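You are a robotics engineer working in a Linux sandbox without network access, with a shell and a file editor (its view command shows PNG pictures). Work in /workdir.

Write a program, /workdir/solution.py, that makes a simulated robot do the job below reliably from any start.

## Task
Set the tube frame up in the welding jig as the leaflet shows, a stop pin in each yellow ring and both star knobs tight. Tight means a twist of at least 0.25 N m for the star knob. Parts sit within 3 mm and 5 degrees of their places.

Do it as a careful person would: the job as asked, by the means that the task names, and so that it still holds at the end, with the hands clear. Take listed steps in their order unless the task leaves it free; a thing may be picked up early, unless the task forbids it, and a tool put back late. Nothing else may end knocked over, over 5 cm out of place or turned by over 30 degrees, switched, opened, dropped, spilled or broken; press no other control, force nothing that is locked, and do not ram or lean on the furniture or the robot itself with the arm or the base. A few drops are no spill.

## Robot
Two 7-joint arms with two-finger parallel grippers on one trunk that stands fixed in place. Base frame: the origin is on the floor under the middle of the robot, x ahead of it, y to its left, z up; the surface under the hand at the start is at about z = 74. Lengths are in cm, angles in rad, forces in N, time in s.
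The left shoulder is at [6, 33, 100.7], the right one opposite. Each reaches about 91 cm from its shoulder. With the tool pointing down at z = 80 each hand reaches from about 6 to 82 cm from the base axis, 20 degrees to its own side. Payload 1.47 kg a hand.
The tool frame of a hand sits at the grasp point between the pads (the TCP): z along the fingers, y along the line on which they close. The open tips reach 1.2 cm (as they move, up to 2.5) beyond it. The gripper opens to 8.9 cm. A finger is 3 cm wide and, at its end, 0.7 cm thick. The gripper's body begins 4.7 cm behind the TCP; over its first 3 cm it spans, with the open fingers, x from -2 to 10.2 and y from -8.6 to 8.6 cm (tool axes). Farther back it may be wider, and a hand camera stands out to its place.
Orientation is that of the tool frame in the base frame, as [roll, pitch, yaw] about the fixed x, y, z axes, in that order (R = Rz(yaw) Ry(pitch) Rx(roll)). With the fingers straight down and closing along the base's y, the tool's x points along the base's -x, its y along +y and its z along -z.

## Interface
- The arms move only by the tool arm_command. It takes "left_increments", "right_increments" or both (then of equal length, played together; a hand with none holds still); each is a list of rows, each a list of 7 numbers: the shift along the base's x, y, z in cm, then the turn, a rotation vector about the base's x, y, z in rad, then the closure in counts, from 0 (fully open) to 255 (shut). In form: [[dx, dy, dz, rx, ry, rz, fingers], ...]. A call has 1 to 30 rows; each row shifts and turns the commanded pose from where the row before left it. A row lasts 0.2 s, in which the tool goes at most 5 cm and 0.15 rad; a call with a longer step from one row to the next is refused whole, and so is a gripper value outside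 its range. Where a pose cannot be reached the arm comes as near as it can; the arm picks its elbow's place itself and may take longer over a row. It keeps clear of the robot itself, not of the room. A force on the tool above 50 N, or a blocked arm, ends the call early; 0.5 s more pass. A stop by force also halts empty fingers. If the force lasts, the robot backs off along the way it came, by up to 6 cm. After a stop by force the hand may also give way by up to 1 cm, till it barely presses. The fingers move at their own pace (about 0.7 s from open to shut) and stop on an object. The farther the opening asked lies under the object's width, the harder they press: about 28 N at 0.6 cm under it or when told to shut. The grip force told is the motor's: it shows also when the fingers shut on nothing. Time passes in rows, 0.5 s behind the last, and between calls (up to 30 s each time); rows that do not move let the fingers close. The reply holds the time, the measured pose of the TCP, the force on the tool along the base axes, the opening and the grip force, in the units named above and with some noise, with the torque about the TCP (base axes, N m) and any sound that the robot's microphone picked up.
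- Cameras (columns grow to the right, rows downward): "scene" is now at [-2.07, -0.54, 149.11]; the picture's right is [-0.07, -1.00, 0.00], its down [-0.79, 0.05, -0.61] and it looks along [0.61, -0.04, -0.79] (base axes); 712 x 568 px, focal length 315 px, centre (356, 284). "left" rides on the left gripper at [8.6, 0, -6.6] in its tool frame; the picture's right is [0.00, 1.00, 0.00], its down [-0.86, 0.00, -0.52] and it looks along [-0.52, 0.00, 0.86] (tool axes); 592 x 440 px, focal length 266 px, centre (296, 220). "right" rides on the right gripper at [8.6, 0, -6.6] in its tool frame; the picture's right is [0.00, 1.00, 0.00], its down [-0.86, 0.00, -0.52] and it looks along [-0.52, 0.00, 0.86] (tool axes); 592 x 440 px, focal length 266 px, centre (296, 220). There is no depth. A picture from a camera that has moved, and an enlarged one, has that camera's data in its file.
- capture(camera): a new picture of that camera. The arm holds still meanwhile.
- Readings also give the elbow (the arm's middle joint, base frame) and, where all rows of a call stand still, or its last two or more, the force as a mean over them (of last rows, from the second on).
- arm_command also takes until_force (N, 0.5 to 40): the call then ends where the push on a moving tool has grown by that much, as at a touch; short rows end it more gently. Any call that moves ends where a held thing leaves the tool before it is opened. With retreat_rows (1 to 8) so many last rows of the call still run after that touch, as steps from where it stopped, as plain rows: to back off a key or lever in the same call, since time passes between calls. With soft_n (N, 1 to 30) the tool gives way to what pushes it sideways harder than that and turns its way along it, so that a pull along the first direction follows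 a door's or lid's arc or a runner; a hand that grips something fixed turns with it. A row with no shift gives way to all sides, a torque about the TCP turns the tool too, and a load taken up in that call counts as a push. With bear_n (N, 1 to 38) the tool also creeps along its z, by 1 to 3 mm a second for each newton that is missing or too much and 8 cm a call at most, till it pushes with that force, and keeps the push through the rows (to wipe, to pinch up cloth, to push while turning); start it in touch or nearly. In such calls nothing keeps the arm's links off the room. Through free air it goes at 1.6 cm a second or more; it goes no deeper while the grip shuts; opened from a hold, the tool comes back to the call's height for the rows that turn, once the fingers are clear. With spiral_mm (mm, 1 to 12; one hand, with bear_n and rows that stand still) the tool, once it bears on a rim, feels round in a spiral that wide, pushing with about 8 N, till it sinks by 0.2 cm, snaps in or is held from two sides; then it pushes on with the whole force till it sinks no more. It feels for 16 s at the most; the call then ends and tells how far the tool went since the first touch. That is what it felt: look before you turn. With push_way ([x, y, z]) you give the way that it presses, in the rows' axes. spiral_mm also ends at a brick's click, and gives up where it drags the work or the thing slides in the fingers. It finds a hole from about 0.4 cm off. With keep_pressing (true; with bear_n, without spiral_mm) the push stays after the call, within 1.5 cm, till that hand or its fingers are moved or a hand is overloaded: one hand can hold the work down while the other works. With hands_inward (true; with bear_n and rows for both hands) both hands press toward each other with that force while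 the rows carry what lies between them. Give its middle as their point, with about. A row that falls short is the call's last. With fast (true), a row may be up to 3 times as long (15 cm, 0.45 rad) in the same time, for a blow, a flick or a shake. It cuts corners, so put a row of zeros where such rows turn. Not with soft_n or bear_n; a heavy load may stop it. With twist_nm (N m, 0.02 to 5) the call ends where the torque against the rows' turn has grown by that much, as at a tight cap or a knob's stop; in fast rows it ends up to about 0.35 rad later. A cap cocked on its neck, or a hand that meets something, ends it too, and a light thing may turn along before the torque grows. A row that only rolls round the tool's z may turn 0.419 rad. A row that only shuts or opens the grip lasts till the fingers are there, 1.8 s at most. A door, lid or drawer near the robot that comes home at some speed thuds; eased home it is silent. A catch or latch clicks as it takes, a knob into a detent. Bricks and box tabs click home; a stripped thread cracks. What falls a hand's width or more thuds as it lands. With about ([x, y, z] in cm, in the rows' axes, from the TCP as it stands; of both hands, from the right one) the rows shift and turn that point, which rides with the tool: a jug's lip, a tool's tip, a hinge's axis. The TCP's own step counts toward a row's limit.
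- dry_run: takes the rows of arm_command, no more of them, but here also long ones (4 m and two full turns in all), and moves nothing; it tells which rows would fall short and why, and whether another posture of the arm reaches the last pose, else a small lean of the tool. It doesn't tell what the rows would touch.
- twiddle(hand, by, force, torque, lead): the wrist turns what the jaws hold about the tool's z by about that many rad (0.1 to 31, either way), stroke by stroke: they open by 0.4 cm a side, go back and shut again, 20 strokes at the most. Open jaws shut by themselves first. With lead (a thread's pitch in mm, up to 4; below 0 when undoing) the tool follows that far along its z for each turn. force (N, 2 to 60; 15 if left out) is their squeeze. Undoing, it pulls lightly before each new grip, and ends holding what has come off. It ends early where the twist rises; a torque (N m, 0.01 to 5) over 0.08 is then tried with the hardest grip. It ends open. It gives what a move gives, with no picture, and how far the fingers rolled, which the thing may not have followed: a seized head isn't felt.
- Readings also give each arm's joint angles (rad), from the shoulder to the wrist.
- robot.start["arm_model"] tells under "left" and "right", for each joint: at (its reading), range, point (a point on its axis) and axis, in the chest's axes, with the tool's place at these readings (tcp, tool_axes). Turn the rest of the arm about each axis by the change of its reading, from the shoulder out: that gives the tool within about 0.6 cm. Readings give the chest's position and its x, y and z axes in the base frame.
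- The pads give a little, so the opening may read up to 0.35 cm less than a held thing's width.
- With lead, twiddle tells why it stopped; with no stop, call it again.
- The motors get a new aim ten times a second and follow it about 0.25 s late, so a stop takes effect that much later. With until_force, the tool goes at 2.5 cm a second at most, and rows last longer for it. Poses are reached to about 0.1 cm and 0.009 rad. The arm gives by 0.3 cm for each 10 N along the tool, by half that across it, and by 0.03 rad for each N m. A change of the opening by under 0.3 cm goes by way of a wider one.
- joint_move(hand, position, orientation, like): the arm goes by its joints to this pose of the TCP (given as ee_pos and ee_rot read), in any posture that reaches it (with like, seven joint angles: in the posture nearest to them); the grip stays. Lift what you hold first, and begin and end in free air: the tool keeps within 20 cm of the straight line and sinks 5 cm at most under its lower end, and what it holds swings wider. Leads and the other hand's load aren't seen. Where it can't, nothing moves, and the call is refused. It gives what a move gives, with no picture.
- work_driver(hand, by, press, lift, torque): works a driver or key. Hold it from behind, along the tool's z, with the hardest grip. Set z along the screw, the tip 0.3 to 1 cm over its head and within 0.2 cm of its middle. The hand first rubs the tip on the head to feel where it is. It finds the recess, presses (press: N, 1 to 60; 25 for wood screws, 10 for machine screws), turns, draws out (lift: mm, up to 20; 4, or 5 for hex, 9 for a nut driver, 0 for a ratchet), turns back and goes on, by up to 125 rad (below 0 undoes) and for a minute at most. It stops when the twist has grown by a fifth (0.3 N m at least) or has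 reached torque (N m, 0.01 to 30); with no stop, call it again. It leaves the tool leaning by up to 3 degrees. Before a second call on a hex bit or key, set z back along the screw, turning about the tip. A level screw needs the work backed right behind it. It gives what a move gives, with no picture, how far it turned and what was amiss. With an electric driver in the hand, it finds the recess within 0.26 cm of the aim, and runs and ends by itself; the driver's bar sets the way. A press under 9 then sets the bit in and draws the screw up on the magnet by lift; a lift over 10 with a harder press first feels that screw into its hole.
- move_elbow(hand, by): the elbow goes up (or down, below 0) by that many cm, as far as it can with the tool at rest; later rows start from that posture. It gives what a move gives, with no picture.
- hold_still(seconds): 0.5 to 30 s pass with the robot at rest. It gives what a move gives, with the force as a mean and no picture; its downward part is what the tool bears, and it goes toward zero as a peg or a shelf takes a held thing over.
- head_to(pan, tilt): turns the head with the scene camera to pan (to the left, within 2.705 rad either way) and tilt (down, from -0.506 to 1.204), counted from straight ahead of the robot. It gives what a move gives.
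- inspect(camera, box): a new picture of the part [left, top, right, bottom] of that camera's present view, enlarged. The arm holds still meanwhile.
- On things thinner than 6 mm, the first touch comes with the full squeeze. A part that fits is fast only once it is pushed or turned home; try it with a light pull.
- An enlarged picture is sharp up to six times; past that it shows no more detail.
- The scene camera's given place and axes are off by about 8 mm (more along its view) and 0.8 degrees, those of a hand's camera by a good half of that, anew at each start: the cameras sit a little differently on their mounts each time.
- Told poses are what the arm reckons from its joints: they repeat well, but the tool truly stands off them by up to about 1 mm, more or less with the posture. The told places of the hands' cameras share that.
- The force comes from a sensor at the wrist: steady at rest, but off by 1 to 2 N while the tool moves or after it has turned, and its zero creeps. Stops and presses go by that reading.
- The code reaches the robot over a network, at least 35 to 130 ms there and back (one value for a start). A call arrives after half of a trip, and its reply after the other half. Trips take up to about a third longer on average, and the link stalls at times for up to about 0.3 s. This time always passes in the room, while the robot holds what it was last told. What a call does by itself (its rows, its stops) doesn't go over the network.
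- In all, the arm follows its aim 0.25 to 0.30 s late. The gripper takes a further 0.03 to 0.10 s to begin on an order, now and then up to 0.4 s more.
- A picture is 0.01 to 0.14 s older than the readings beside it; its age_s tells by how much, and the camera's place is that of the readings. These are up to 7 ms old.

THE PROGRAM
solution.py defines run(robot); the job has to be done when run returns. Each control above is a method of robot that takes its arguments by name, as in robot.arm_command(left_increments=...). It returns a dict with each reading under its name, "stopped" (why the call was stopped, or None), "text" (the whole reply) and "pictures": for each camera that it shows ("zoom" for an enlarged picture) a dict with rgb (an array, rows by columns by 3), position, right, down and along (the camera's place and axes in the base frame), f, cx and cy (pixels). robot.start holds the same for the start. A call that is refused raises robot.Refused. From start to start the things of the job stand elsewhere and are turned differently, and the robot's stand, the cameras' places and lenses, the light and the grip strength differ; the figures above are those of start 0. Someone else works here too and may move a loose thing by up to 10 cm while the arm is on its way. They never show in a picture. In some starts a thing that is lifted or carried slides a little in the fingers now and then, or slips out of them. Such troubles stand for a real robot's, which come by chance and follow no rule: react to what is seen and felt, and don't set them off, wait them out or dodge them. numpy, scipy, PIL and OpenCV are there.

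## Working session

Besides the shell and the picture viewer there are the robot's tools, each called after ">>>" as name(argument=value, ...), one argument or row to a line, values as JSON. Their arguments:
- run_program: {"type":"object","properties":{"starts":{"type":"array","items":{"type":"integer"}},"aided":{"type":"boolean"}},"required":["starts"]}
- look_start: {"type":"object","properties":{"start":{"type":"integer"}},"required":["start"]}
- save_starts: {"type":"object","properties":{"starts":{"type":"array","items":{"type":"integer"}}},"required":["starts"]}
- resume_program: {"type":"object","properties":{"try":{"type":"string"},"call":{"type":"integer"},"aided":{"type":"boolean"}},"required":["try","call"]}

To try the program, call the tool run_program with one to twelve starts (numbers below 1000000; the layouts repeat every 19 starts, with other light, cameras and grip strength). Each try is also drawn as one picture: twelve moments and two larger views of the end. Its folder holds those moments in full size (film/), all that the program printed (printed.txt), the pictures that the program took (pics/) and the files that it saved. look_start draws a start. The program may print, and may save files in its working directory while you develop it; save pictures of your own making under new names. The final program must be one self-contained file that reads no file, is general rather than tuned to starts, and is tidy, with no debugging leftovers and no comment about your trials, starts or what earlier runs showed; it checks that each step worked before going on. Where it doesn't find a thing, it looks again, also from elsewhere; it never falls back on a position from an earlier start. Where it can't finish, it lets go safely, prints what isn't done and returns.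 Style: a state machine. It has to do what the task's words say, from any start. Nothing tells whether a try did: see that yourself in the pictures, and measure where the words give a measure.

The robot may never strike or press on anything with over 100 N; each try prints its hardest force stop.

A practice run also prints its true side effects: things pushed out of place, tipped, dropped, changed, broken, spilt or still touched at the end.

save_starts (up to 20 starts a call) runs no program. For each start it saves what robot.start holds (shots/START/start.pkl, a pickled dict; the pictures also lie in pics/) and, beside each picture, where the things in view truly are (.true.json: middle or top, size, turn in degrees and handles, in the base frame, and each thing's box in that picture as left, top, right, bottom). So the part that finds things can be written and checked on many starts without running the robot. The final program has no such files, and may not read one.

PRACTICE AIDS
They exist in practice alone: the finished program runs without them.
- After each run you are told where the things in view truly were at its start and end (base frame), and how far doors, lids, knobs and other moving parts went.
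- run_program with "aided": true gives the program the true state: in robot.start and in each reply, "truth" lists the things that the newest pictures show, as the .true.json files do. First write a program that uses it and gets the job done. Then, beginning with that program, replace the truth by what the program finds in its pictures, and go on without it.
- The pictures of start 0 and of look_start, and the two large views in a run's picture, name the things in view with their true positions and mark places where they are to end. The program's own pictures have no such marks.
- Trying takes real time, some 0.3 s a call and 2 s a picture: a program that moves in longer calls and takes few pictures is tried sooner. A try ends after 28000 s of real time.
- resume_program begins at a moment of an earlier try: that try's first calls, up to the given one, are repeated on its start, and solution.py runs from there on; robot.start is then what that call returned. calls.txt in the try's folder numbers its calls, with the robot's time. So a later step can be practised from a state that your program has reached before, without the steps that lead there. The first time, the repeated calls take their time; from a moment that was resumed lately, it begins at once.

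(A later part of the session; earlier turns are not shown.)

```bash
cd /workdir && cat src/e_find.py
```

```text
# --------------------------------------------------------------------------
# Finding things
# --------------------------------------------------------------------------

PLACE_TOLERANCE = 0.24
ANGLE_TOLERANCE = 0.06
POSSIBLE, LIKELY, SURE, MEASURED = 0.33, 0.4, 0.5, 1.0  # what a thing's support says


@dataclass(eq=False)
class Thing:
    kind: Kind
    pose: np.ndarray
    support: float = MEASURED
    sight: tuple = (0, 0, 1)  # toward the camera that found it
    tight: bool = False

    def nearest_alike(self, pose):
        """That pose, turned in the way that needs the least turning from this one and looks the same."""
        if self.kind in SMALL:
            return pose_at(pose[:3, 3], turn_between(self.pose[:3, 2], pose[:3, 2]) @ self.pose[:3, :3])
        alike = [pose @ pose_at(0, symmetry) for symmetry in self.kind.symmetries]
        return min(alike, key=lambda other: angle_between(self.pose, other))

    def is_like(self, other):
        return (other.kind is self.kind and apart(other.pose, self.pose) < 0.8
                and angle_between(self.pose, self.nearest_alike(other.pose)) < 0.25)

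    def sits_at(self, place):
        off = self.pose[:3, 3] - place[:3, 3]
        if self.kind is KNOB:
            return np.hypot(*off[:2]) < 0.4 and -0.4 < off[2] < 1.3 and self.pose[2, 2] > 0.98
        slant = np.arccos(min(self.pose[2, 2], 1)) if self.kind is PIN else angle_between(self.pose, self.nearest_alike(place))
        return np.linalg.norm(off * (1, 1, 0.7)) < PLACE_TOLERANCE and slant < ANGLE_TOLERANCE

    @property
    def placed(self):
        return any(map(self.sits_at, self.kind.places))

    @property
    def strayed(self):
        """Whether this is a part that lies loose on the plate."""
        on_plate = (abs(carry(self.pose, 0.8 * self.kind.shape.points)[:, :2]) < (12, 19.5)).all(1).any()
        return self.kind in ORDER and self.support > LIKELY and on_plate and not self.placed

    @property
    def look_alikes(self):
        """The poses that would have looked much the same to the camera that found it."""
        if lies_square(self.kind, self.pose):
            return [self.pose]
        rolls = np.arange(0, ROUND, {PIN: ROUND, KNOB: HALF}.get(self.kind, ROUND / 16))
        return [nudged(self.pose, np.r_[np.multiply(self.sight, depth), roll * self.pose[:3, 0]])
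                for depth in range(-3, 4) for roll in rolls]

    @property
    def nearest_place(self):
        return min(self.kind.places, key=lambda place: apart(place, self.pose))

    @property
    def solids(self):
        return self.kind.shape.solids(self.pose)

    def holds_any(self, points, margin=0.0):
        return any((hull.distance(points) < margin).any() for hull in self.solids)


def on_bench(points, margin):
    low, high = np.transpose([TABLE_X, TABLE_Y])
    return ((points[..., :2] > low + margin) & (points[..., :2] < high - margin)).all(-1)


def solids_of(things):
    return BOLTED_DOWN + [hull for thing in things for hull in thing.solids]


class Terrain:
    """The height of whatever stands on the bench, as a map."""

    CELL = 0.125
    CORNER = np.array([-50.0, -80.0])
    SIZE = np.array([840, 1280])

    def __init__(self, solids):
        self.maps = {0: np.full(self.SIZE, TABLE, np.float32)}
        for hull in solids:
            low, high = self.cell(hull.low), self.cell(hull.high) + 1
            spots = np.moveaxis(np.mgrid[low[0]:high[0], low[1]:high[1]], 0, -1) * self.CELL + self.CORNER
            outline = np.zeros(high - low, np.uint8)
            corners = ((hull.corners[:, :2] - self.CORNER) / self.CELL - low)[:, ::-1]
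            cv2.fillConvexPoly(outline, cv2.convexHull(corners.round().astype(np.int32)), 1)
            roof = hull.planes[hull.planes[:, 2] > 0.05]
            top = np.minimum(((spots @ roof[:, :2].T + roof[:, 3]) / -roof[:, 2]).min(2), hull.high[2])
            patch = self.maps[0][low[0]:high[0], low[1]:high[1]]
            np.maximum(patch, np.where(outline, top, TABLE), out=patch)

    def cell(self, points):
        return np.clip((points[..., :2] - self.CORNER) / self.CELL + 0.5, 0, self.SIZE - 1).astype(int)

    def height(self, points, margin=0.0):
        """The greatest height within margin of each point."""
        cells = round(margin / self.CELL)
        if cells not in self.maps:
            known = max(k for k in self.maps if k < cells)
            disc = cv2.getStructuringElement(cv2.MORPH_ELLIPSE, (2 * (cells - known) + 1,) * 2)
            self.maps[cells] = cv2.dilate(self.maps[known], disc)
        return self.maps[cells][tuple(np.moveaxis(self.cell(points), -1, 0))]


def lies_square(kind, pose):
    """Whether the thing rests on a flat face, so that only its place and yaw are open."""
    upright = abs(pose[2, :3]) > 0.9995
    return upright[2] if kind in SMALL else upright.any()


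def resting_moves(kind, pose, span):
    spin = min(span / kind.shape.radius, 0.35)
    if lies_square(kind, pose):
        return freedoms([span * X, span * Y], [] if kind is PIN else [spin * Z])
    return free_moves(kind, pose, span)


def free_moves(kind, pose, span):
    spin = min(span / kind.shape.radius, 0.35)
    if kind in SMALL:
        return freedoms(span * np.diag([1, 1, 0.6]), spin * pose[:3, :2 if kind is PIN else 3].T)
    return freedoms(span * np.diag([1, 1, 0.6]), pose[:3, :3].T * [[min(span / 3, 0.3)], [spin], [spin]])


def merit(kind, match):
    """A match's support, less for a pose that has a poor end, is half hidden or had more ways to fit."""
    support = (match.support + match.ends) / 2 if kind in SLENDER else match.support
    if kind is KNOB and match.pose[2, 2] < -0.5:
        support *= 1.25  # upside down it has the same outline, and the faint edge of its hub besides
    return support * min(1.0, 0.55 + 0.75 * match.seen) - (0 if lies_square(kind, match.pose) else 0.05)


def shows_in_place(kind, match):
    return match.support > (SURE if kind in SMALL else LIKELY)


def is_credible(kind, match, support):
    """Whether a close look bears the match out; a part in its place may have its ends hidden in joints."""
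    return shows_in_place(kind, match) if Thing(kind, match.pose).placed else match.beats(support)


def is_clear(kind, pose, solids, sinking=0.45):
    """Whether the thing, of a pin or knob the head, lies no deeper in the solids than that."""
    core = carry(pose, 0.8 * kind.shape.points[kind.shape.piece == 0][::3])
    near = [hull for hull in solids if (hull.low < core.max(0)).all() and (hull.high > core.min(0)).all()]
    return sum((hull.distance(core) < -sinking).mean() for hull in near) < 0.03


def bridging(kind, pose, eye, terrain):
    """A tube's or bar's pose, moved along the lines of sight till it lies across what is under it."""
    along = np.linspace(-1, 1, 41)
    axis = carry(pose, np.outer(along * (kind.shape.radius - 1), X))
    rays, steps = unit(eye - axis), np.arange(-9, 12, 0.2)
    points = axis[:, None] + rays[:, None] * steps[:, None]
    needs = steps[(points[..., 2] - kind.shape.drop(pose[:3, :3]) > terrain.height(points, 0.5)).argmax(1)]
    slopes = np.linspace(-0.6, 0.6, 121) * kind.shape.radius
    lifts = (needs - np.outer(slopes, along)).max(1)
    best = (lifts + 0.01 * abs(slopes)).argmin()
    axis += rays * (lifts[best] + slopes[best] * along)[:, None]
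    return pose_at(axis.mean(0), turn_between(pose[:3, 0], unit(axis[-1] - axis[0])) @ pose[:3, :3])


def best_match(kind, starts, views, solids):
    matches = [fit(kind.shape, start, views, resting_moves(kind, start, 0.7), solids) for start in starts]
    pose = max(matches, key=lambda match: merit(kind, match) + is_clear(kind, match.pose, solids)).pose
    return fit(kind.shape, pose, views, resting_moves(kind, pose, 0.5), solids)


def knob_on_stud(place, views, solids):
    """The best match of a knob at any spin and any height on the stud of that place."""
    moves = freedoms([0.1 * X, 0.1 * Y, 0.5 * Z], [0.2 * Z])
    starts = [nudged(place, np.r_[height * Z, spin * Z]) for height in (0.1, 0.8) for spin in np.arange(5) * ROUND / 25]
    return max((fit(KNOB.shape, start, views, moves, solids) for start in starts), key=lambda match: match.support)


def still_shows(part, view, solids):
    """Whether a part that was in its place is still about there; a clear change of its pose is noted."""
    if part.kind is PIN:
        ring = part.pose[:3, 3] * (1, 1, 0) + ring_of(1.2, 0)
        return view.yellow[view.cells(ring[part.solids[0].hides(view.eye, ring, -0.2)])].mean() < 0.5
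    shape, moves = part.kind.shape, resting_moves(part.kind, part.pose, 0.3)
    match = fit(shape, part.pose, [view], moves, solids)
    if part.kind in SLENDER and not match.beats(SURE):
        moved = fit(shape, part.pose, [view], np.r_[3 * moves, freedoms([3 * part.pose[:3, 0]])], solids)
        match = moved if moved.ends > max(match.ends + 0.2, 0.45) else match
    if match.beats(SURE) and (apart(match.pose, part.pose) > 0.4 or angle_between(match.pose, part.pose) > 0.03):
        part.pose = match.pose
    return match.seen < 0.25 or match.support > 0.3


def crown_of(kind, rotation):
    return kind.spine @ rotation.T + Z * kind.rise


class Search:
    """Finds things in one view, anywhere on the bench or round a spot; no edge counts for two things of one colour."""

    def __init__(self, view, known, phantoms=(), spot=None):
        self.view, self.phantoms, self.spot, self.things = view, phantoms, spot, []
        bench = np.mgrid[TABLE_X[0]:TABLE_X[1], TABLE_Y[0]:TABLE_Y[1], TABLE:TABLE + 1].reshape(3, -1).T
        tones = view.tones[view.cells(bench[view.shows(bench, solids_of(known))])]
        self.wood = np.median(tones, 0) if len(tones) else np.zeros(3)
        self.solids = solids_of([])
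        steel = np.ones(view.rgb.shape[:2], np.uint8)
        self.usable = {kind: steel if kind in (PIN, *TUBES) else steel.copy() for kind in KINDS}
        for thing in known:
            self.claim(thing)

    def claim(self, thing):
        width = int(min(0.25 * self.view.scale(thing.pose[:3, 3]) + 4, 12))
        for piece in thing.kind.shape.pieces:
            corners = carry(thing.pose, piece.corners)
            if thing.kind is not PIN or self.view.shows(corners, self.solids).mean() > 0.5:
                pixels = np.clip(self.view.project(corners).round(), -2e4, 2e4).astype(np.int32)
                cv2.polylines(self.usable[thing.kind], [cv2.convexHull(pixels)], True, 0, width)
        self.things.append(thing)
        self.solids += thing.solids

    def find(self, counts):
        """The best matches, of each kind so many at the most; odd poses are tried where the usual ones fall short."""
        candidates, missing, first_new = [], dict(counts), len(self.things)
        for matcher, kind in itertools.product((self.usual_matches, self.odd_matches), counts):
            if missing[kind]:
                coloured = cv2.inRange(self.view.tones, *(self.wood + kind.colour)) // 255
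                matches = matcher(kind, 10 + 14 * missing[kind], coloured, Terrain(self.solids))
                candidates += [self.rated(kind, match) for match in matches]
                self.accept(candidates, missing, SURE)
        self.accept(candidates, missing, POSSIBLE)
        return self.things[first_new:]

    def fitted(self, kind, pose, moves):
        return fit(kind.shape, pose, [self.view], moves, self.solids, self.usable[kind])

    def rated(self, kind, match):
        thing = Thing(kind, match.pose, merit(kind, match) * (match.seen > 0.3), unit(self.view.eye - match.pose[:3, 3]))
        thing.support += 0.1 * (kind is not PIN and thing.placed) - 0.12 * sum(map(thing.is_like, self.phantoms))
        return thing

    def accept(self, candidates, missing, needed):
        """Claim the best candidates one by one, each rated anew beside those claimed before it."""
        while wanted := [thing for thing in candidates if missing[thing.kind] and thing.support > needed]:
            best = max(wanted, key=lambda thing: thing.support)
            candidates.remove(best)
            kind, pose = best.kind, best.pose
            core, crown = carry(pose, 0.5 * kind.shape.points[::5]), pose[:3, 3] + crown_of(kind, pose[:3, :3])
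            overlaps = any(t.holds_any(core) for t in self.things if t.kind in ORDER)
            if not overlaps and self.view.shows(crown, self.solids).mean() > 0.5:
                anew = self.rated(kind, self.fitted(kind, pose, resting_moves(kind, pose, 0.2)))
                if anew.support > best.support - 0.03:
                    missing[kind] -= 1
                    self.claim(anew)
                else:
                    candidates.append(anew)

    def usual_matches(self, kind, count, coloured, terrain):
        """Matches on level ground, in holes, on studs and in the kind's own places."""
        view, seats = self.view, kind.places
        if kind is PIN:
            seats = [pose_at((*hole, SEAT)) for hole in HOLES]
            seats += [t.pose @ pose_at((*hole, 0)) for t in self.things if t.kind is RACK for hole in RACK_HOLES]
        if kind is CLAMP:
            seats = [nudged(seat, np.r_[0 * Z, spin * Z]) for seat in seats for spin in np.arange(-10, 11) * 0.06]
        seats = [seat for seat in seats if self.is_near(seat[:3, 3])
                 and coloured[view.cells(carry(seat, crown_of(kind, FLAT)))].mean() > 0.5]
        guesses = self.guesses(kind, kind.rests, coloured, terrain)
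        poses = list(itertools.islice((pose for pose in guesses if is_clear(kind, pose, self.solids, 0.2)), count))
        if kind is KNOB:
            yield from (knob_on_stud(seat, [view], self.solids) for seat in seats)
        for pose in poses + seats:
            yield self.fitted(kind, pose, resting_moves(kind, pose, 0.4))

    def odd_matches(self, kind, count, coloured, terrain):
        """Matches that lean on other things, stick in holes or lie across them."""
        for pose in itertools.islice(self.guesses(kind, kind.lodgings, coloured, terrain), 3 * count):
            if kind in SLENDER:
                pose = bridging(kind, pose, self.view.eye, terrain)
                loosely = np.r_[free_moves(kind, pose, 0.4), freedoms([2.5 * pose[:3, 0]], [0.35 * pose[:3, 0]])]
                pose = self.fitted(kind, pose, loosely).pose
            if is_clear(kind, pose, self.solids):
                yield self.fitted(kind, pose, free_moves(kind, pose, 0.4))

    def is_near(self, points):
        return self.spot is None or np.linalg.norm((points - self.spot)[..., :2], axis=-1) < 3.5

    def guesses(self, kind, rests, coloured, terrain):
        """Distinct poses with the kind's colour on top and edges round them, the best first."""
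        floor = np.mgrid[TABLE_X[0]:TABLE_X[1] - 5:0.25, TABLE_Y[0]:TABLE_Y[1]:0.25, 0:1].reshape(3, -1).T
        floor[:, 2] = terrain.height(floor)
        floor = floor[(floor[:, 2] < 4) & (terrain.height(floor, 0.5) < floor[:, 2] + 0.5) & self.is_near(floor)]
        nearby = cv2.dilate(coloured, np.ones((25, 25), np.uint8))
        ranked = []
        for index, (rest, period) in enumerate(rests):
            spots = floor + Z * kind.shape.drop(rest)
            top = Z * crown_of(kind, rest)[:, 2].mean()
            spots = spots[nearby[self.view.cells(spots + top)] > 0]
            spots = spots[self.view.shows(spots + top, self.solids)]
            ranked += [(score, (index, yaw // 1.2), pose)
                       for score, yaw, pose in self.sweep(kind, rest, period, spots, coloured)]
        given = {}
        for _, family, pose in sorted(ranked, key=lambda entry: -entry[0]):
            if all(apart(pose, other) > 1.2 for other in given.setdefault(family, [])):
                given[family].append(pose)
                yield pose

    def sweep(self, kind, rest, period, spots, coloured):
        patches = (spots[:, :2] // 16) @ (1, 100)
        for patch in np.unique(patches):
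            near = spots[patches == patch]
            for yaw in np.arange(-period / 2, period / 2 + 1e-6, 0.5 / kind.shape.radius):
                rotation = turn(Z * yaw) @ rest
                crown = crown_of(kind, rotation)
                left = near[coloured[self.view.cells(near + crown[0])] > 0]
                left = left[coloured[self.view.cells(left[:, None] + crown)].mean(1) > 0.7]
                if len(left):
                    left, scores = self.on_edges(kind, rotation, left)
                    while scores.max() > 0.3:
                        best = left[scores.argmax()]
                        yield scores.max(), yaw, pose_at(best, rotation)
                        scores[np.linalg.norm(left - best, axis=1) < 1.0] = 0

    def on_edges(self, kind, rotation, spots):
        """Finer spots round the most promising ones, and how well the outline lies on edges at each."""
        view, middle = self.view, spots.mean(0)
        points, tangents, weights = kind.shape.outline(pose_at(middle, rotation), view.eye)
        layers = np.round(heading(view.project_edges(points, tangents)[1]) / np.pi * DIRECTIONS).astype(int) % DIRECTIONS

        def scores(spots, count):
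            chosen = np.searchsorted(weights.cumsum(), (np.arange(count) + 0.5) / count * weights.sum())
            cells = view.cells(spots[:, None] + (points[chosen] - middle))
            return np.where(self.usable[kind][cells], view.edge_maps[(layers[chosen], *cells)], 60).mean(1) / 255

        finer = (spots[np.argsort(-scores(spots, 20))[:40], None] + ring_of(0.09, 0, 4)).reshape(-1, 3)
        return finer, scores(finer, 80)
```

```bash
cd /workdir && cat src/f_hand.py src/g_plan.py
```

```text
# --------------------------------------------------------------------------
# The hand, and the ways in which it can hold each part
# --------------------------------------------------------------------------

FULL_OPENING = 8.89
PAD = 1.6            # half a pad's width
WRIST_BACK = 24.7    # from the TCP back along the tool to the wrist's offset
WRIST_OFFSET = 7.6
UPPER_ARM, FOREARM = 29.8, 35.1
FOREARM_SKEW = 0.22  # of the axis about which it rolls
ARM_LENGTH = 64.2    # from the shoulder to the wrist, nearly stretched
MAX_SPIN = 2.8
MAX_LEAN = 1.1
CAMERA_ON_TOOL = pose_at((8.6, 0, -6.6), unit([(0, 1, 0), (-0.86, 0, -0.52), (-0.52, 0, 0.86)]).T)


def finger_tip(opening):
    """How far the tips reach beyond the TCP."""
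    return np.sqrt(5.5 ** 2 - (opening / 2 - 0.893) ** 2) - 3.004


def along_edges(lofts, step):
    edges = [edge[:2] for loft in lofts for edge in Shape.edges(loft)]
    points = [np.linspace(a, b, int(np.linalg.norm(b - a) / step) + 2) for a, b in edges]
    return np.unique(np.concatenate(points).round(3), axis=0)


class HandModel:
    """The gripper at one opening, in the tool's frame."""

    def __init__(self, opening):
        half, tip = opening / 2, finger_tip(opening)
        pad = block((-PAD, PAD), (half, half + 0.7), (tip - 3.9, tip))
        backing = np.r_[block((-0.9, 0.9), (half, half + 1.35), (tip - 3.9, tip - 1.6)),
                        block((-0.9, 0.9), (half, half + 0.8), [tip - 1.0])]
        links = np.r_[block((-1.9, 1.9), (1.0, 5.8 + 0.65 * half), (-9.0, tip - 6.8)),
                      block((-1.7, 1.7), (half, half + 2.3), [tip - 3.9])]
        palm = np.r_[block((-3.8, 3.8), (-5.3, 5.3), (-13, -8)), block((-2.3, 3.2), (-5.3, 5.3), [-4.7])]
        plug = block((-5.7, -3), (-2.5, 2.5), (-12, -8))
        camera = block((7.2, 11.3), (-1.7, 1.7), (-11, -6))
        wrist = lathe([(-27, 5.5), (-12, 4.8)], 10)
        pads, backings, links = ([loft, loft * (-1, -1, 1)] for loft in (pad, backing, links))
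        fingers = along_edges(pads + backings, 0.75)
        self.fingers = fingers[fingers[:, 2] > tip - 3.3]
        self.body = np.r_[along_edges(links + [palm, plug, camera], 2.6), along_edges([wrist], 5.5)]
        self.jaws = [Hull.around(loft) for loft in pads + backings + links]
        self.bulk = [Hull.around(loft) for loft in (palm, plug, camera, wrist)]


@lru_cache(maxsize=None)
def hand_model(opening):
    return HandModel(opening)


@dataclass
class Grasps:
    """Tool poses in a part's frame, with what speaks against each."""

    poses: np.ndarray
    costs: np.ndarray
    width: float

    @classmethod
    def listed(cls, entries, width):
        """From (tool axes, point of the part, its place across the pad, its depth behind the tips, cost)."""
        poses = [pose_at(point, axes) @ pose_at((-across, 0, depth - finger_tip(width)))
                 for axes, point, across, depth, _ in entries]
        return cls(np.array(poses), np.array([entry[-1] for entry in entries]), width)

    @classmethod
    def for_round(cls, yaws, tilts, point, width):
        seats = [(0, 1.1), (0, 0.7), (0, 0.35)]
        seats += [(side * across, depth) for side in (1, -1)
                  for across, depth in ((0.5, 0.9), (0.4, 0.35), (0.8, 0.5), (1.25, 0.7))]
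        return cls.listed([(tool_axes(yaw, tilt), point, across, depth,
                            abs(across) + 2 * (1.1 - depth) ** 2 + 4 * abs(np.sin(2 * yaw)))
                           for yaw in np.radians(yaws) for tilt in np.radians(tilts) for across, depth in seats], width)

    @classmethod
    def for_long(cls, offsets, lows, rolls=()):
        """Across a tube or bar, with the pads' lowest corner so low under its middle; rolled ones from its sides."""
        holds = list(itertools.product([0], np.radians([-30, -15, 0, 15, 25, 35, 45, 55]), offsets, lows))
        holds += itertools.product(np.radians(rolls), np.radians([0, 15, 35, 50]), offsets[:5], (0.3, -0.3))
        return cls.listed([(turn(X * roll) @ tool_axes(yaw, tilt), offset * X, 0,
                            (low - PAD * abs(np.sin(tilt))) / np.cos(tilt), (offset / 4) ** 2 + 4 * (lows[0] - low))
                           for yaw in (0, np.pi) for roll, tilt, offset, low in holds], TUBE)


GRASPS = {
    PIN: Grasps.for_round([0], [*range(-135, 136, 15), 22, 37, 52, -38, -52, 78, -78, 128], 0.6 * Z, 2.4),
    LONG: Grasps.for_long([0, 2.5, -2.5, 5, -5, 7.5, -7.5, 9.7, -9.7], [0.9, 0.3, -0.25], [90, -90]),
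    SHORT: Grasps.for_long([0, 1.5, -1.5, 3, -3, 4.5, -4.5], [0.9, 0.3, -0.25], [90, -90]),
    CROSS: Grasps.for_long([0, 1.7, 3.4, 4.3], [0.9, 0.3, -0.25]),
    CLAMP: Grasps.for_long([0, 2, 4, 7], [0.36], [90]),
    KNOB: Grasps.for_round([90, -90, 78, -78, 102, -102],
                           [-45, -33, -15, 0, 15, 25, 35, 45, 55, 62, 90, -90, 123, 135, -135], 0 * Z, 4.3),
}


def between_pads(points):
    """Those of the points, in the tool's frame, on which the pads can close."""
    return points[(abs(points[:, 0]) < PAD) & (points[:, 2] < finger_tip(TUBE))]


def pinches(part):
    """Any tool poses at which the pads meet the part at opposite spots, each with an opening and a cost."""
    points, radius = carry(part.pose, part.kind.shape.points), part.kind.shape.radius
    rolls = (0, 0.3, -0.3, 0.55, -0.55) if part.kind in SMALL else (0,)
    for yaw, roll, tilt, aside, depth in itertools.product(
            np.arange(36) * ROUND / 36, rolls, (0, 0.35, 0.7), (0, 0.3, -0.3, 0.6, -0.6), (0.7, 0.1, -0.5, -1.1)):
        axes = turn(Z * (heading(part.pose[:3, 0]) + yaw)) @ turn(X * roll) @ tool_axes(0, tilt)
        tool = pose_at(part.pose[:3, 3] + axes @ (aside * radius, 0, depth - finger_tip(TUBE)), axes)
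        pinched = between_pads(carry(inverse(tool), points))
        if len(pinched) and 0.9 < np.ptp(pinched[:, 1]) < 5:
            sides = pinched[:, 1].min(), pinched[:, 1].max()
            pinched = pinched[pinched[:, 2] < finger_tip(TUBE) - 0.3]
            spots = (pinched[abs(pinched[:, 1] - side) < 0.08, ::2] for side in sides)
            skew = cdist(*spots).min(initial=np.inf) / np.ptp(sides)
            if skew < 0.45:
                opening = np.ceil(2 * np.ptp(sides) + 1.2) / 2
                yield shifted(tool, np.mean(sides) * axes[:, 1]), opening, 10 * skew + 3 * abs(aside) - 2 * depth


def drawn_back(tool, distance):
    """The tool moved off what it grips, as straight up as its pads allow."""
    closing = tool[:3, 1]
    return shifted(tool, distance * unit(Z - closing[2] * closing))


def placed_by(poses, points):
    return np.swapaxes(poses[:, :3, :3] @ points.T, 1, 2) + poses[:, None, :3, 3]


def wall_gaps(points):
    """How far each set of points keeps from the back wall and from the side wall."""
    return np.stack([BACK_WALL - points[..., 0].max(-1), points[..., 1].min(-1) - SIDE_WALL], -1)


def posture(tools, shoulder):
    """For tool poses: the lean as a level vector, and the spin, counted from the way out from the shoulder."""
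    side, ahead = tools[..., :3, 0], tools[..., :3, 2]
    level_side = side + ahead * side[..., 2:] / np.maximum(1 - ahead[..., 2:], 1e-6)
    lean = unit(ahead * (1, 1, 0)) * np.arccos(np.clip(-ahead[..., 2:], -1, 1))
    return lean, wrap(heading(level_side) - heading(tools[..., :3, 3] - shoulder))


def wrist_of(tools, shoulder):
    ahead = tools[..., :3, 2]
    back = tools[..., :3, 3] - WRIST_BACK * ahead
    return back - WRIST_OFFSET * unit(np.cross(ahead, np.cross(Z, back - shoulder)))


def wrist_bend(ahead, wrist):
    """How far the tool points under the forearm's line with the elbow up; the wrist may flip where that is none."""
    stretch = np.linalg.norm(wrist, axis=-1, keepdims=True)
    fold = np.arccos(np.clip((stretch ** 2 + FOREARM ** 2 - UPPER_ARM ** 2) / (2 * stretch * FOREARM), -1, 1))
    dip = fold + FOREARM_SKEW - np.arcsin(wrist[..., 2:] / stretch)
    return -(ahead * (unit(wrist * (1, 1, 0)) * np.sin(dip) + Z * np.cos(dip))).sum(-1)


def strain(tools, shoulder):
    """How awkward each tool pose is for the arm; infinite where it is out of reach."""
    lean, spin = posture(tools, shoulder)
    lean, wrist = np.linalg.norm(lean, axis=-1), wrist_of(tools, shoulder) - shoulder
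    stretch, out = np.linalg.norm(wrist, axis=-1), np.linalg.norm(wrist[..., :2], axis=-1)
    bend, off_wall = wrist_bend(tools[..., :3, 2], wrist), wrist[..., 1] + shoulder[1] - SIDE_WALL
    excesses = (stretch - 60) / 3, (30 - out) / 8, (20 - wrist[..., 0]) / 3, (16 - off_wall) / 2, (0.3 - bend) / 0.22
    cost = 2 * lean ** 2 + 0.1 * spin ** 2 + 8 * abs(tools[..., 2, 1]) + (np.maximum(excesses, 0) ** 2).sum(0)
    possible = stretch < ARM_LENGTH, out > 15, off_wall > 13, abs(spin) < MAX_SPIN, lean < MAX_LEAN, bend > -0.25
    return np.where(np.all(possible, axis=0), cost, np.inf)


def crowding(tools, opening, terrain, shoulder):
    """How near each tool pose brings the hand to other things; infinite where it touches."""
    hand = hand_model(opening)
    cost = np.zeros(len(tools))
    fingers = placed_by(tools, hand.fingers)
    for margin, price in ((0.125, np.inf), (0.25, 2.0), (0.5, 1.0), (1.0, 0.4)):
        cost += np.where((fingers[..., 2] < terrain.height(fingers, margin) + 0.2).any(1), price, 0)
    free = np.isfinite(cost)
    forearm = wrist_of(tools[free], shoulder)[:, None] + ring_of(3.5, -5.5, 6)
    body = np.concatenate([placed_by(tools[free], hand.body), forearm], 1)
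    for margin, price in ((0.5, np.inf), (1.0, 1.0), (2.0, 0.3)):
        close = (body[..., 2] < terrain.height(body, margin) + margin).any(1) | (wall_gaps(body) < 1 + margin).any(1)
        cost[free] += np.where(close, price, 0)
    return cost

# --------------------------------------------------------------------------
# Choosing what to move, and how
# --------------------------------------------------------------------------

HOVER = {PIN: 3.1, LONG: 2.9, SHORT: 3.2, CROSS: 3.1, CLAMP: 3.9, KNOB: 1.95}
PIN_DROP = 0.8
THREAD = 0.75  # a knob comes down so far as it is screwed on
RELAY_PRICE = 3.5
OPENING_SLACKS = ((1.6, 0.0), (0.9, 0.5), (0.5, 1.5))  # wider than the part by, price

# How a part can be put down to be taken afresh: turned so when let go, from so high, to come to lie so.
PUT_FLAT = [(FLAT, 0.0, FLAT)]
PUT_MITRED = PUT_FLAT + [way for side in (ON_SIDE, ON_SIDE.T)
                         for way in ((side, 0.0, side), (turn(0.39 * rotvec_of(side)), 0.4, FLAT))]
LAY_BYS = {PIN: PUT_FLAT + [(ON_END, PIN_DROP, ON_END)], LONG: PUT_MITRED, SHORT: PUT_MITRED, CROSS: PUT_FLAT,
           CLAMP: PUT_FLAT + [(ON_SIDE, 0.0, ON_SIDE), (turn(X * 0.73), 0.45, FLAT)],
           KNOB: PUT_FLAT + [(ON_SIDE, 0.4, ON_SIDE)]}


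@dataclass
class Holds:
    """For each of a kind's grasps, the best way for one arm to take it at one pose."""

    costs: np.ndarray
    tools: np.ndarray
    openings: np.ndarray

    @classmethod
    def at(cls, kind, pose, terrain, arm):
        grasps = GRASPS[kind]
        alike = np.array([pose @ pose_at(0, symmetry) for symmetry in kind.symmetries])
        tools = alike[:, None] @ grasps.poses
        costs = np.repeat(arm.strain(tools)[None], len(OPENING_SLACKS), 0)
        within = np.isfinite(costs[0])
        for layer, (slack, price) in zip(costs, OPENING_SLACKS):
            crowded = crowding(tools[within], grasps.width + slack, terrain, arm.shoulder)
            layer[within] += price + crowded
            layer[~within] = np.inf
            within[within] = crowded > 0.5
        each = np.arange(len(grasps.costs))
        slack, symmetry = np.unravel_index(costs.reshape(-1, len(each)).argmin(0), costs.shape[:2])
        return cls(costs[slack, symmetry, each], tools[symmetry, each], grasps.width + np.array(OPENING_SLACKS)[slack, 0])


@dataclass
class Stop:
    """Where a part is set down from hover above, at most drop short of that, and how it then lies."""

    seat: np.ndarray
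    hover: float
    drop: float
    rest: np.ndarray
    final: bool = False

    @classmethod
    def in_jig(cls, kind, place):
        seat = shifted(place, THREAD * Z) if kind is KNOB else place
        return cls(seat, HOVER[kind], PIN_DROP if kind is PIN else 0.0, seat, final=True)

    @property
    def fall(self):
        return (self.rest - self.seat)[:3, 3]

    @property
    def topples(self):
        return self.fall[2] < -0.1


@dataclass
class Move:
    """One part taken by one arm at the tool pose pick and let go at put."""

    cost: float = np.inf
    part: Thing = None
    arm: "Arm" = None
    pick: np.ndarray = None
    put: np.ndarray = None
    openings: tuple = ()
    stop: Stop = None


def cheapest(moves):
    return min(moves, key=lambda move: move.cost, default=Move())


def levelled(kind, pose):
    """A pin's pose spun about its own axis so that its y is level."""
    if kind is not PIN:
        return pose
    axis = pose[:3, 2]
    lean = np.arccos(np.clip(axis[2], -1, 1))
    return pose_at(pose[:3, 3], turn(Z * heading(axis) * (np.sin(lean) > 0.01)) @ turn(Y * lean))


def free_spot(footprint, terrain, arms):
    """A point of the bench between the arms round which there is room for the footprint, or None."""
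    between = (-20, np.mean([arm.shoulder[1] for arm in arms]), TABLE)
    spots = np.mgrid[-31:-16:1.0, -40:41:1.0, TABLE:TABLE + 1].reshape(3, -1).T
    spots = spots[np.argsort(np.linalg.norm((spots - between) * (1.5, 1, 1), axis=1))]
    under = spots[:, None] + footprint
    crowded = sum(((terrain.height(under, margin) > TABLE) | ~on_bench(under, margin)).any(1) for margin in (1, 2, 4))
    return spots[crowded.argmin()] if crowded.min() < 3 else None


class Planner:
    """Plans for one arrangement of the things; beginning with a parked arm costs parked_price."""

    def __init__(self, things, arms, used_stops=(), parked_price=0.3):
        self.things, self.arms, self.used_stops, self.parked_price = things, arms, used_stops, parked_price
        self.terrains, self.known = {}, {}

    def terrain(self, without=None):
        if without not in self.terrains:
            self.terrains[without] = Terrain(solids_of(t for t in self.things if t is not without))
        return self.terrains[without]

    def holds(self, part, pose, arm):
        without = part if apart(part.pose, pose) < 2 * part.kind.shape.radius + 3 else None
        key = part.kind, pose.tobytes(), arm, without
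            self.known[key] = Holds.at(part.kind, levelled(part.kind, pose), self.terrain(without), arm)

    def move(self, part, start, stop):
        moves = []
        for arm in self.arms:
            take, leave = self.holds(part, start, arm), self.holds(part, shifted(stop.seat, stop.drop * Z), arm)
            costs = GRASPS[part.kind].costs + take.costs + leave.costs
            if start is part.pose:
                costs += 30 * max(SURE - part.support, 0) + arm.parked * self.parked_price
            best = costs.argmin()
            moves.append(Move(costs[best], part, arm, take.tools[best], leave.tools[best],
                              (take.openings[best], leave.openings[best]), stop))
        return cheapest(moves)

    def lay_bys(self, kind):
        """Stops on the free bench, from which a part can be taken afresh."""
            self.known[kind] = []
            for (held, drop, lying), yaw in itertools.product(LAY_BYS[kind], spins(Z, 8)):
                if kind in SMALL and held is FLAT and yaw[0, 0] < 1:
                    continue
                seat, rest = (pose_at(Z * kind.shape.drop(rotation), yaw @ rotation) for rotation in (held, lying))
                pivot = kind.shape.points[(kind.shape.points @ held[2]).argmin()]
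                toppling = (carry(seat, pivot) - carry(rest, pivot)) * (1, 1, 0)
                hand = np.outer((3, 6, 9), unit(toppling))
                spot = free_spot(np.r_[carry(seat, kind.shape.points[::7]), hand], self.terrain(), self.arms)
                if spot is not None:
                    self.known[kind].append(Stop(shifted(seat, spot), 1.5 + drop, drop, shifted(rest, spot + toppling)))
        return self.known[kind]

    def covering(self, part):
        """The parts that lie over this one."""
        rising = carry(part.pose, 0.9 * part.kind.shape.points[::2]) + np.arange(0.7, 6, 0.7)[:, None, None] * Z
        higher = [t for t in self.things if t.kind in ORDER and t.pose[2, 3] > part.pose[2, 3] + 0.5]
        return [t for t in higher if t.holds_any(rising)]

    def topmost(self, parts):
        """Those of the parts that lie open, and for the others what has to come off them first."""
        return [top for part in parts for top in self.topmost(self.covering(part)) or [part]]

    def beside(self, part):
        """The parts within a finger's breadth of this one; placed ones only if it lies in the jig."""
        body = carry(part.pose, part.kind.shape.points)
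        others = [t for t in self.things if t.kind in ORDER and t is not part and (part.strayed or not t.placed)]
        return [t for t in others if t.holds_any(body, 2.5)]

    def blocking(self, part, place):
        """The other loose parts that lie at that place."""
        points = carry(place, part.kind.shape.points[::3] * (0.8, 0.9, 0.9)) + np.array([0, 2, 4])[:, None, None] * Z
        return [t for t in self.things if t.kind in ORDER and t is not part and not t.placed and t.holds_any(points)]

    def toward(self, part, start, place, relays=2):
        """The first of the moves that take the part to its place, with the cost of them all."""
        moves = [self.move(part, start, Stop.in_jig(part.kind, place))]
        if relays and moves[0].cost > RELAY_PRICE + 1:
            for stop in self.lay_bys(part.kind):
                first = self.move(part, start, stop)
                repeats = sum(angle_between(stop.seat, used.seat) < 0.1 for used in self.used_stops)
                cost = first.cost + RELAY_PRICE * (1 + repeats)
                if cost < cheapest(moves).cost:
                    moves.append(replace(first, cost=cost + self.toward(part, stop.rest, place, relays - 1).cost))
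        return cheapest(moves)

    def next_move(self, parts, places):
        """Share the parts out among the places, and begin with the easiest."""
        moves = [[Move() if self.blocking(part, place) else self.toward(part, part.pose, place) for place in places]
                 for part in parts]
        costs = np.reshape([[min(move.cost, 1e3) for move in row] for row in moves], (len(parts), len(places)))
        return cheapest(moves[i][j] for i, j in zip(*linear_sum_assignment(costs)))

    def pluck(self, part):
        """The best pinch for a part that is only to be laid aside; none is ruled out before a close look."""
        worst, moves = np.inf if part.support == MEASURED else 50.0, []
        for (tool, opening, cost), arm in itertools.product(pinches(part), self.arms):
            cost += arm.strain(tool)
            if cost < cheapest(moves).cost:
                cost += min(*crowding(tool[None], opening, self.terrain(part), arm.shoulder), worst)
                moves = [cheapest([*moves, Move(cost, part, arm, tool, openings=(opening,))])]
        return cheapest(moves)

    def clearing(self, parts):
        """A pinch that helps parts which cannot be moved: at what blocks their places, at them or beside them."""
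        blocking = [t for part in parts for place in part.kind.places for t in self.blocking(part, place)]
        beside = [t for part in parts for t in self.beside(part)]
        for group in (blocking, parts, *([t for t in beside if t.kind is kind] for kind in reversed(ORDER))):
            move = cheapest(self.pluck(t) for t in set(self.topmost(group)) if not t.tight)
            if move.cost < np.inf:
                return move
        return Move()

    def shove(self, part, places):
        """The cheapest push along the bench after which the part can be taken."""
        shape, moves = part.kind.shape, []
        core = carry(part.pose, shape.points[::3] * (1, 0.8, 0.8))
        azimuth = 0.0 if part.kind in SMALL else heading(part.pose[:3, 0])
        for way in ring_of(1.0, 0, 8 if part.kind in SMALL else 4) @ turn(Z * azimuth).T:
            for distance in (3.0, 6.0, 10.0, 15.0, 20.0):
                swept = core + np.arange(0.5, distance + 0.5, 0.5)[:, None, None] * way
                end = shifted(part.pose, distance * way)
                if (swept[..., 2] < self.terrain(part).height(swept)).any() or not on_bench(swept, 3.0).all():
                    break
                push = cheapest(self.push(part, way, distance, arm) for arm in self.arms)
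                if push.cost < cheapest(moves).cost:
                    later = Thing(part.kind, end)
                    planner = Planner([later if t is part else t for t in self.things], self.arms)
                    moves.append(replace(push, cost=push.cost + 0.2 * distance + planner.next_move([later], places).cost))
        return cheapest(moves)

    def push(self, part, way, distance, arm):
        """Where the fingers come down behind the part, and where they end."""
        body = carry(part.pose, part.kind.shape.points) - part.pose[:3, 3]
        across = np.cross(Z, way)
        opening = 4.0 if np.ptp(body @ across) > 8 else 0.0
        rear = part.pose[:3, 3] + way * (body @ way).min() + Z * (body[:, 2].min() + min(np.ptp(body[:, 2]), TUBE) / 2)
        ways = []
        for yaw, tilt in itertools.product(np.arange(0, 4, 2 if opening else 1) * np.pi / 2, (0, 0.3, 0.55, 0.7, 0.8, 0.9)):
            axes = tool_axes(heading(way) + yaw, tilt)
            tips = hand_model(opening).fingers @ axes.T
            tips = tips[tips[:, 2] < tips[:, 2].min() + 0.1]
            touching = rear - (tips @ way).max() * way - tips[:, 2].min() * Z
            ways += [(pose_at(touching + aside * across - back * way, axes), back, 2 * abs(aside) + 0.3 * back)
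                     for back in (0.7, 1.2, 1.7, 2.3, 3.0) for aside in (0, 0.5, -0.5, 1, -1)]
        starts, backs, prices = map(np.array, zip(*ways))
        costs = prices + crowding(starts, opening, self.terrain(), arm.shoulder) + arm.strain(starts)
        ends = starts.copy()
        for _ in range(12):
            ends[:, :3, 3] += np.outer(backs + distance, way) / 12
            costs += (crowding(ends, opening, self.terrain(part), arm.shoulder) + arm.strain(ends)) / 12
        best = costs.argmin()
        return Move(costs[best], part, arm, starts[best], ends[best], (opening, opening))
```

```bash
cd /workdir && cat src/h_arm.py
```

```text
# --------------------------------------------------------------------------
# The robot
# --------------------------------------------------------------------------


class Setback(Exception):
    """A step did not turn out as planned."""


class Link:
    """Makes the robot's calls and keeps its latest readings."""

    def __init__(self, robot):
        self.robot, self.readings = robot, dict(robot.start)

    def call(self, control, **arguments):
        try:
            reply = getattr(self.robot, control)(**arguments)
        except self.robot.Refused as refusal:
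            raise Setback(f"{control} was refused: {refusal}") from refusal
        self.readings.update(reply)
        return reply

    def picture(self, camera, box=None):
        if box is None:
            return self.call("capture", camera=camera)["pictures"][camera]
        return self.call("inspect", camera=camera, box=np.round(box).astype(int).tolist())["pictures"]["zoom"]


def paced(poses, step):
    """One pose for each row of a move through these poses that starts and ends gently."""
    twists = [twist_between(a, b) for a, b in itertools.pairwise(poses)]
    marks = np.cumsum([0] + [max(np.linalg.norm(t[:3]) / step, np.linalg.norm(t[3:]) / 0.14, 1e-6) for t in twists])
    count = int(marks[-1]) + (3 if marks[-1] > 0.4 else 1)
    speeds = np.minimum(np.minimum(np.arange(count) + 1, count - np.arange(count)), 3)
    places = np.interp(speeds.cumsum() / speeds.sum() * marks[-1], marks, np.arange(len(marks))) * (1 - 1e-9)
    return [nudged(poses[int(place)], place % 1 * twists[int(place)]) for place in places]


class Arm:
    """One arm with its gripper and camera; poses are in the jig's frame."""

    def __init__(self, link, name):
        self.link, self.name, self.side = link, name, 1 if name == "left" else -1
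        self.mount, self.frame, self.usual_frame = np.zeros(6), np.eye(4), np.eye(4)
        self.lens = link.readings["pictures"][name]
        self.opening, self.shunned = FULL_OPENING, []
        self.parked = self.fell_short = False

    def reading(self, name):
        return self.link.readings[f"{self.name}_{name}"]

    @property
    def told(self):
        return pose_at(self.reading("ee_pos"), Rotation.from_euler("xyz", self.reading("ee_rot")).as_matrix())

    @property
    def pose(self):
        return self.frame @ self.told

    @property
    def shoulder(self):
        return carry(self.usual_frame, np.add(self.link.readings["chest position"], (6, 33 * self.side, 0)))

    @property
    def model(self):
        return hand_model(round(self.reading("width"), 1))

    @property
    def solids(self):
        """The hand, and roughly the forearm and the upper arm."""
        joints = wrist_of(self.pose, self.shoulder), carry(self.frame, self.reading("elbow")), self.shoulder
        ball = lathe([(-5, 3), (0, 6), (5, 3)], 8)
        limbs = [Hull.around([a + ball, b + ball]) for a, b in itertools.pairwise(joints)]
        return limbs + [hull.at(self.pose) for hull in self.model.jaws + self.model.bulk]

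    def strain(self, tools):
        """As strain, and dearer round the poses at which something went wrong."""
        cost = strain(tools, self.shoulder)
        for pose in self.shunned:
            unlike = np.linalg.norm((tools - pose)[..., :3, :] / (0.5, 0.5, 0.5, 2.0), axis=(-2, -1))
            cost = cost + 4 * np.exp(-unlike ** 2)
        return cost

    def follow(self, poses, **options):
        """Go through the poses, one a row; gives why that ended early, or None."""
        back = self.frame[:3, :3]
        closure = round(255 * (1 - min(self.opening / FULL_OPENING, 1)))
        rows = [(twist_between(a, b).reshape(2, 3) @ back).round(5).ravel().tolist() + [closure]
                for a, b in itertools.pairwise([self.pose, *poses])]
        for first in range(0, len(rows), 30):
            reply = self.link.call("arm_command", **{f"{self.name}_increments": rows[first:first + 30]}, **options)
            if reply["stopped"]:
                trace("stopped", reply["stopped"], self.reading("ft_force"), twist_between(poses[-1], self.pose))
                return reply["stopped"]
        return None

    def go(self, *legs, step=4.5):
        """Move freely along each list of poses in turn."""
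        goal = legs[-1][-1]
        for way in (legs, [[goal]]):
            poses = [self.pose]
            for leg in way:
                poses += paced([poses[-1], *leg], step)
            stopped = self.follow(poses[1:] + poses[-1:] * 2)
            if stopped:
                raise Setback(f"the {self.name} arm was stopped: {stopped}")
            if apart(self.pose, goal) < 0.7 and angle_between(self.pose, goal) < 0.06:
                return
            trace("short", twist_between(goal, self.pose), self.reading("joint angles"))
            if apart(self.pose, goal) > 2:
                break
        self.shunned.append(goal)
        self.fell_short = True
        raise Setback(f"the {self.name} arm fell short")

    def settle(self, pose):
        """Close in on a pose nearby."""
        for leeway in (1, 1.5, 2):
            if apart(self.pose, pose) > 0.04 * leeway or angle_between(self.pose, pose) > 0.004 * leeway:
                self.go([pose], step=2.0)
        trace("settled", twist_between(pose, self.pose) * [1, 1, 1, 57, 57, 57])

    def feel(self, poses, force, step=0.45):
        """Move slowly till the push has grown by force; gives how far short of the end that was."""
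        self.follow(paced([self.pose, *poses], step) + poses[-1:], until_force=force)
        return apart(self.pose, poses[-1])

    def set_fingers(self, opening):
        self.opening = opening
        self.follow([self.pose] * 3)
        return self.reading("width")

    def travel(self, goal, terrain, load=np.zeros((0, 3)), land=True):
        """Go over whatever is in the way, no higher than it takes; load is points in the tool's frame."""
        hands = self.model, hand_model(round(max(self.opening, self.reading("width")), 1))
        points = np.concatenate([load] + [np.r_[hand.fingers, hand.body] for hand in hands])
        start, routes = self.pose, []
        (lean0, spin0), (lean1, spin1) = posture(start, self.shoulder), posture(goal, self.shoulder)
        length = apart(start, goal) + 12 * (abs(spin1 - spin0) + np.linalg.norm(lean1 - lean0))
        shares = np.linspace(0, 1, int(length / 1.5) + 2)
        ramps = 0.6 * length * abs(shares - shares[:, None])
        for bulge in (0, 0.15, 0.3):
            poses = []
            for share in shares:
                position = (1 - share) * start[:3, 3] + share * goal[:3, 3] - X * bulge * length * np.sin(np.pi * share)
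                yaw = heading(position - self.shoulder) + spin0 + share * (spin1 - spin0)
                poses.append(pose_at(position, turn(np.cross(lean0 + share * (lean1 - lean0), Z)) @ tool_axes(yaw)))
            poses = np.array(poses)
            poses[:, :2, 3] += (np.maximum(1.5 - wall_gaps(placed_by(poses, points)), 0) - ramps[..., None]).max(1) * (-1, 1)
            swept = placed_by(poses, points)
            needs = np.maximum((terrain.height(swept, 1.75) + 1.5 - swept[..., 2]).max(1), 0)
            poses[:, 2, 3] += (needs - ramps).max(1)
            routes.append((needs.max() + 12 * bulge + np.minimum(strain(poses, self.shoulder), 30).mean(), list(poses)))
        route = min(routes, key=lambda entry: entry[0])[1]
        trace("travel", self.name, goal[:3, 3], "top", max(p[2, 3] for p in route), "ends", route[0][2, 3] - start[2, 3], route[-1][2, 3] - goal[2, 3])
        self.go(route[:1], route[1:], *[[goal]] * land, step=3.5 if len(load) else 4.5)
        trace("joints", self.reading("joint angles"), self.reading("elbow"))

    def rise(self, height):
        """Go straight up to that height, and toward the shoulder where the arm doesn't manage that."""
        for inward in (0, 0, 6, 6):
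            if self.pose[2, 3] < height - 1:
                way = inward * unit((self.shoulder - self.pose[:3, 3]) * (1, 1, 0)) + Z * (height - self.pose[2, 3])
                self.follow(paced([self.pose, shifted(self.pose, way)], 2.0))

    def swing(self, position, joints):
        self.link.call("joint_move", hand=self.name, position=position, orientation=[np.pi, 0.0, 0.0], like=joints)
        if np.linalg.norm(self.told[:3, 3] - position) > 3:
            raise Setback(f"the {self.name} arm did not get to its waiting place")

    def park(self):
        """Lift the hand out of the other arm's way and out of the scene camera's view."""
        if not self.parked:
            self.swing([27.0, 42.0 * self.side, 123.0], [-0.4, -0.64, 0.0, 1.82, 0.0, 1.97, -0.4])
            self.parked = True

    def unpark(self):
        self.parked = self.fell_short = False
        self.swing([60.0, 27.0 * self.side, 101.0], [0.1, 0.15, 0.0, 1.7, 0.0, 1.3, 0.1])

    @property
    def ready_pose(self):
        return self.frame @ pose_at((60.0, 27.0 * self.side, 101.0), tool_axes(0))

    @property
    def contorted(self):
        joints = np.array(self.reading("joint angles"))
        return self.fell_short or abs(joints[[0, 2, 4]]).max() > 1.7 or joints[5] < 0.1

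    def look(self, points=None, margin=3.0):
        """A view from the hand, enlarged round the points if there are any."""
        box = None if points is None else self.view_of(self.lens).box_around(points, margin)
        return self.view_of(self.link.picture(self.name, box))

    def view_of(self, picture):
        """The picture as taken from where the tool now is."""
        placed = dict(zip(("right", "down", "along", "position"), (self.told @ CAMERA_ON_TOOL)[:3].T))
        return View(picture | placed, self.mount, self.frame, [hull.at(self.pose) for hull in self.model.jaws])

    def sight_jig(self, view, centre, solids):
        """Tie the arm's frame afresh to the holes that show round centre; gives the view in that frame."""
        moves = freedoms(0.3 * np.eye(3), np.diag([0.004, 0.004, 0.008]))
        moves[:, :3] -= np.cross(moves[:, 3:], centre)
        match = fit(PLATE_FACE, np.eye(4), [view], moves, solids)
        trace("jig", carry(match.pose, centre) - centre, 57 * rotvec_of(match.pose[:3, :3]), match.support, match.seen)
        if match.support > 0.35:
            self.frame = inverse(match.pose) @ self.frame
        return self.view_of(view.picture)


class Head:
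    """The scene camera."""

    def __init__(self, link):
        self.link, self.mount, self.frame = link, np.zeros(6), np.eye(4)
        self.lens = link.readings["pictures"]["scene"]

    def view_of(self, picture, screens=()):
        return View(picture, self.mount, self.frame, screens)

    def look(self, points, margin, screens=()):
        return self.view_of(self.link.picture("scene", self.view_of(self.lens).box_around(points, margin)), screens)

    def panorama(self):
        """The whole bench, put together from enlarged pictures."""
        whole = self.view_of(self.lens)
        bench = np.mgrid[TABLE_X[0]:TABLE_X[1], TABLE_Y[0]:TABLE_Y[1] + 1, TABLE:2:4].reshape(3, -1).T
        pixels = whole.project(bench[whole.frames(bench, 0)])
        size = np.round(whole.size * max(whole.f / 1450, 1 / 6))

        def starts(values, span):
            return np.linspace(values.min(), values.max() - span, int(np.ptp(values) // (span - 4)) + 1)

        tiles = []
        for top in starts(pixels[:, 1], size[1]):
            for left in starts(pixels[abs(pixels[:, 1] - top - size[1] / 2) < size[1] / 2, 0], size[0]):
                corner = np.clip(np.round((left, top)), 0, whole.size - size)
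                tiles.append(self.link.picture("scene", np.r_[corner, corner + size]))
        return self.view_of(stitched(tiles))
```

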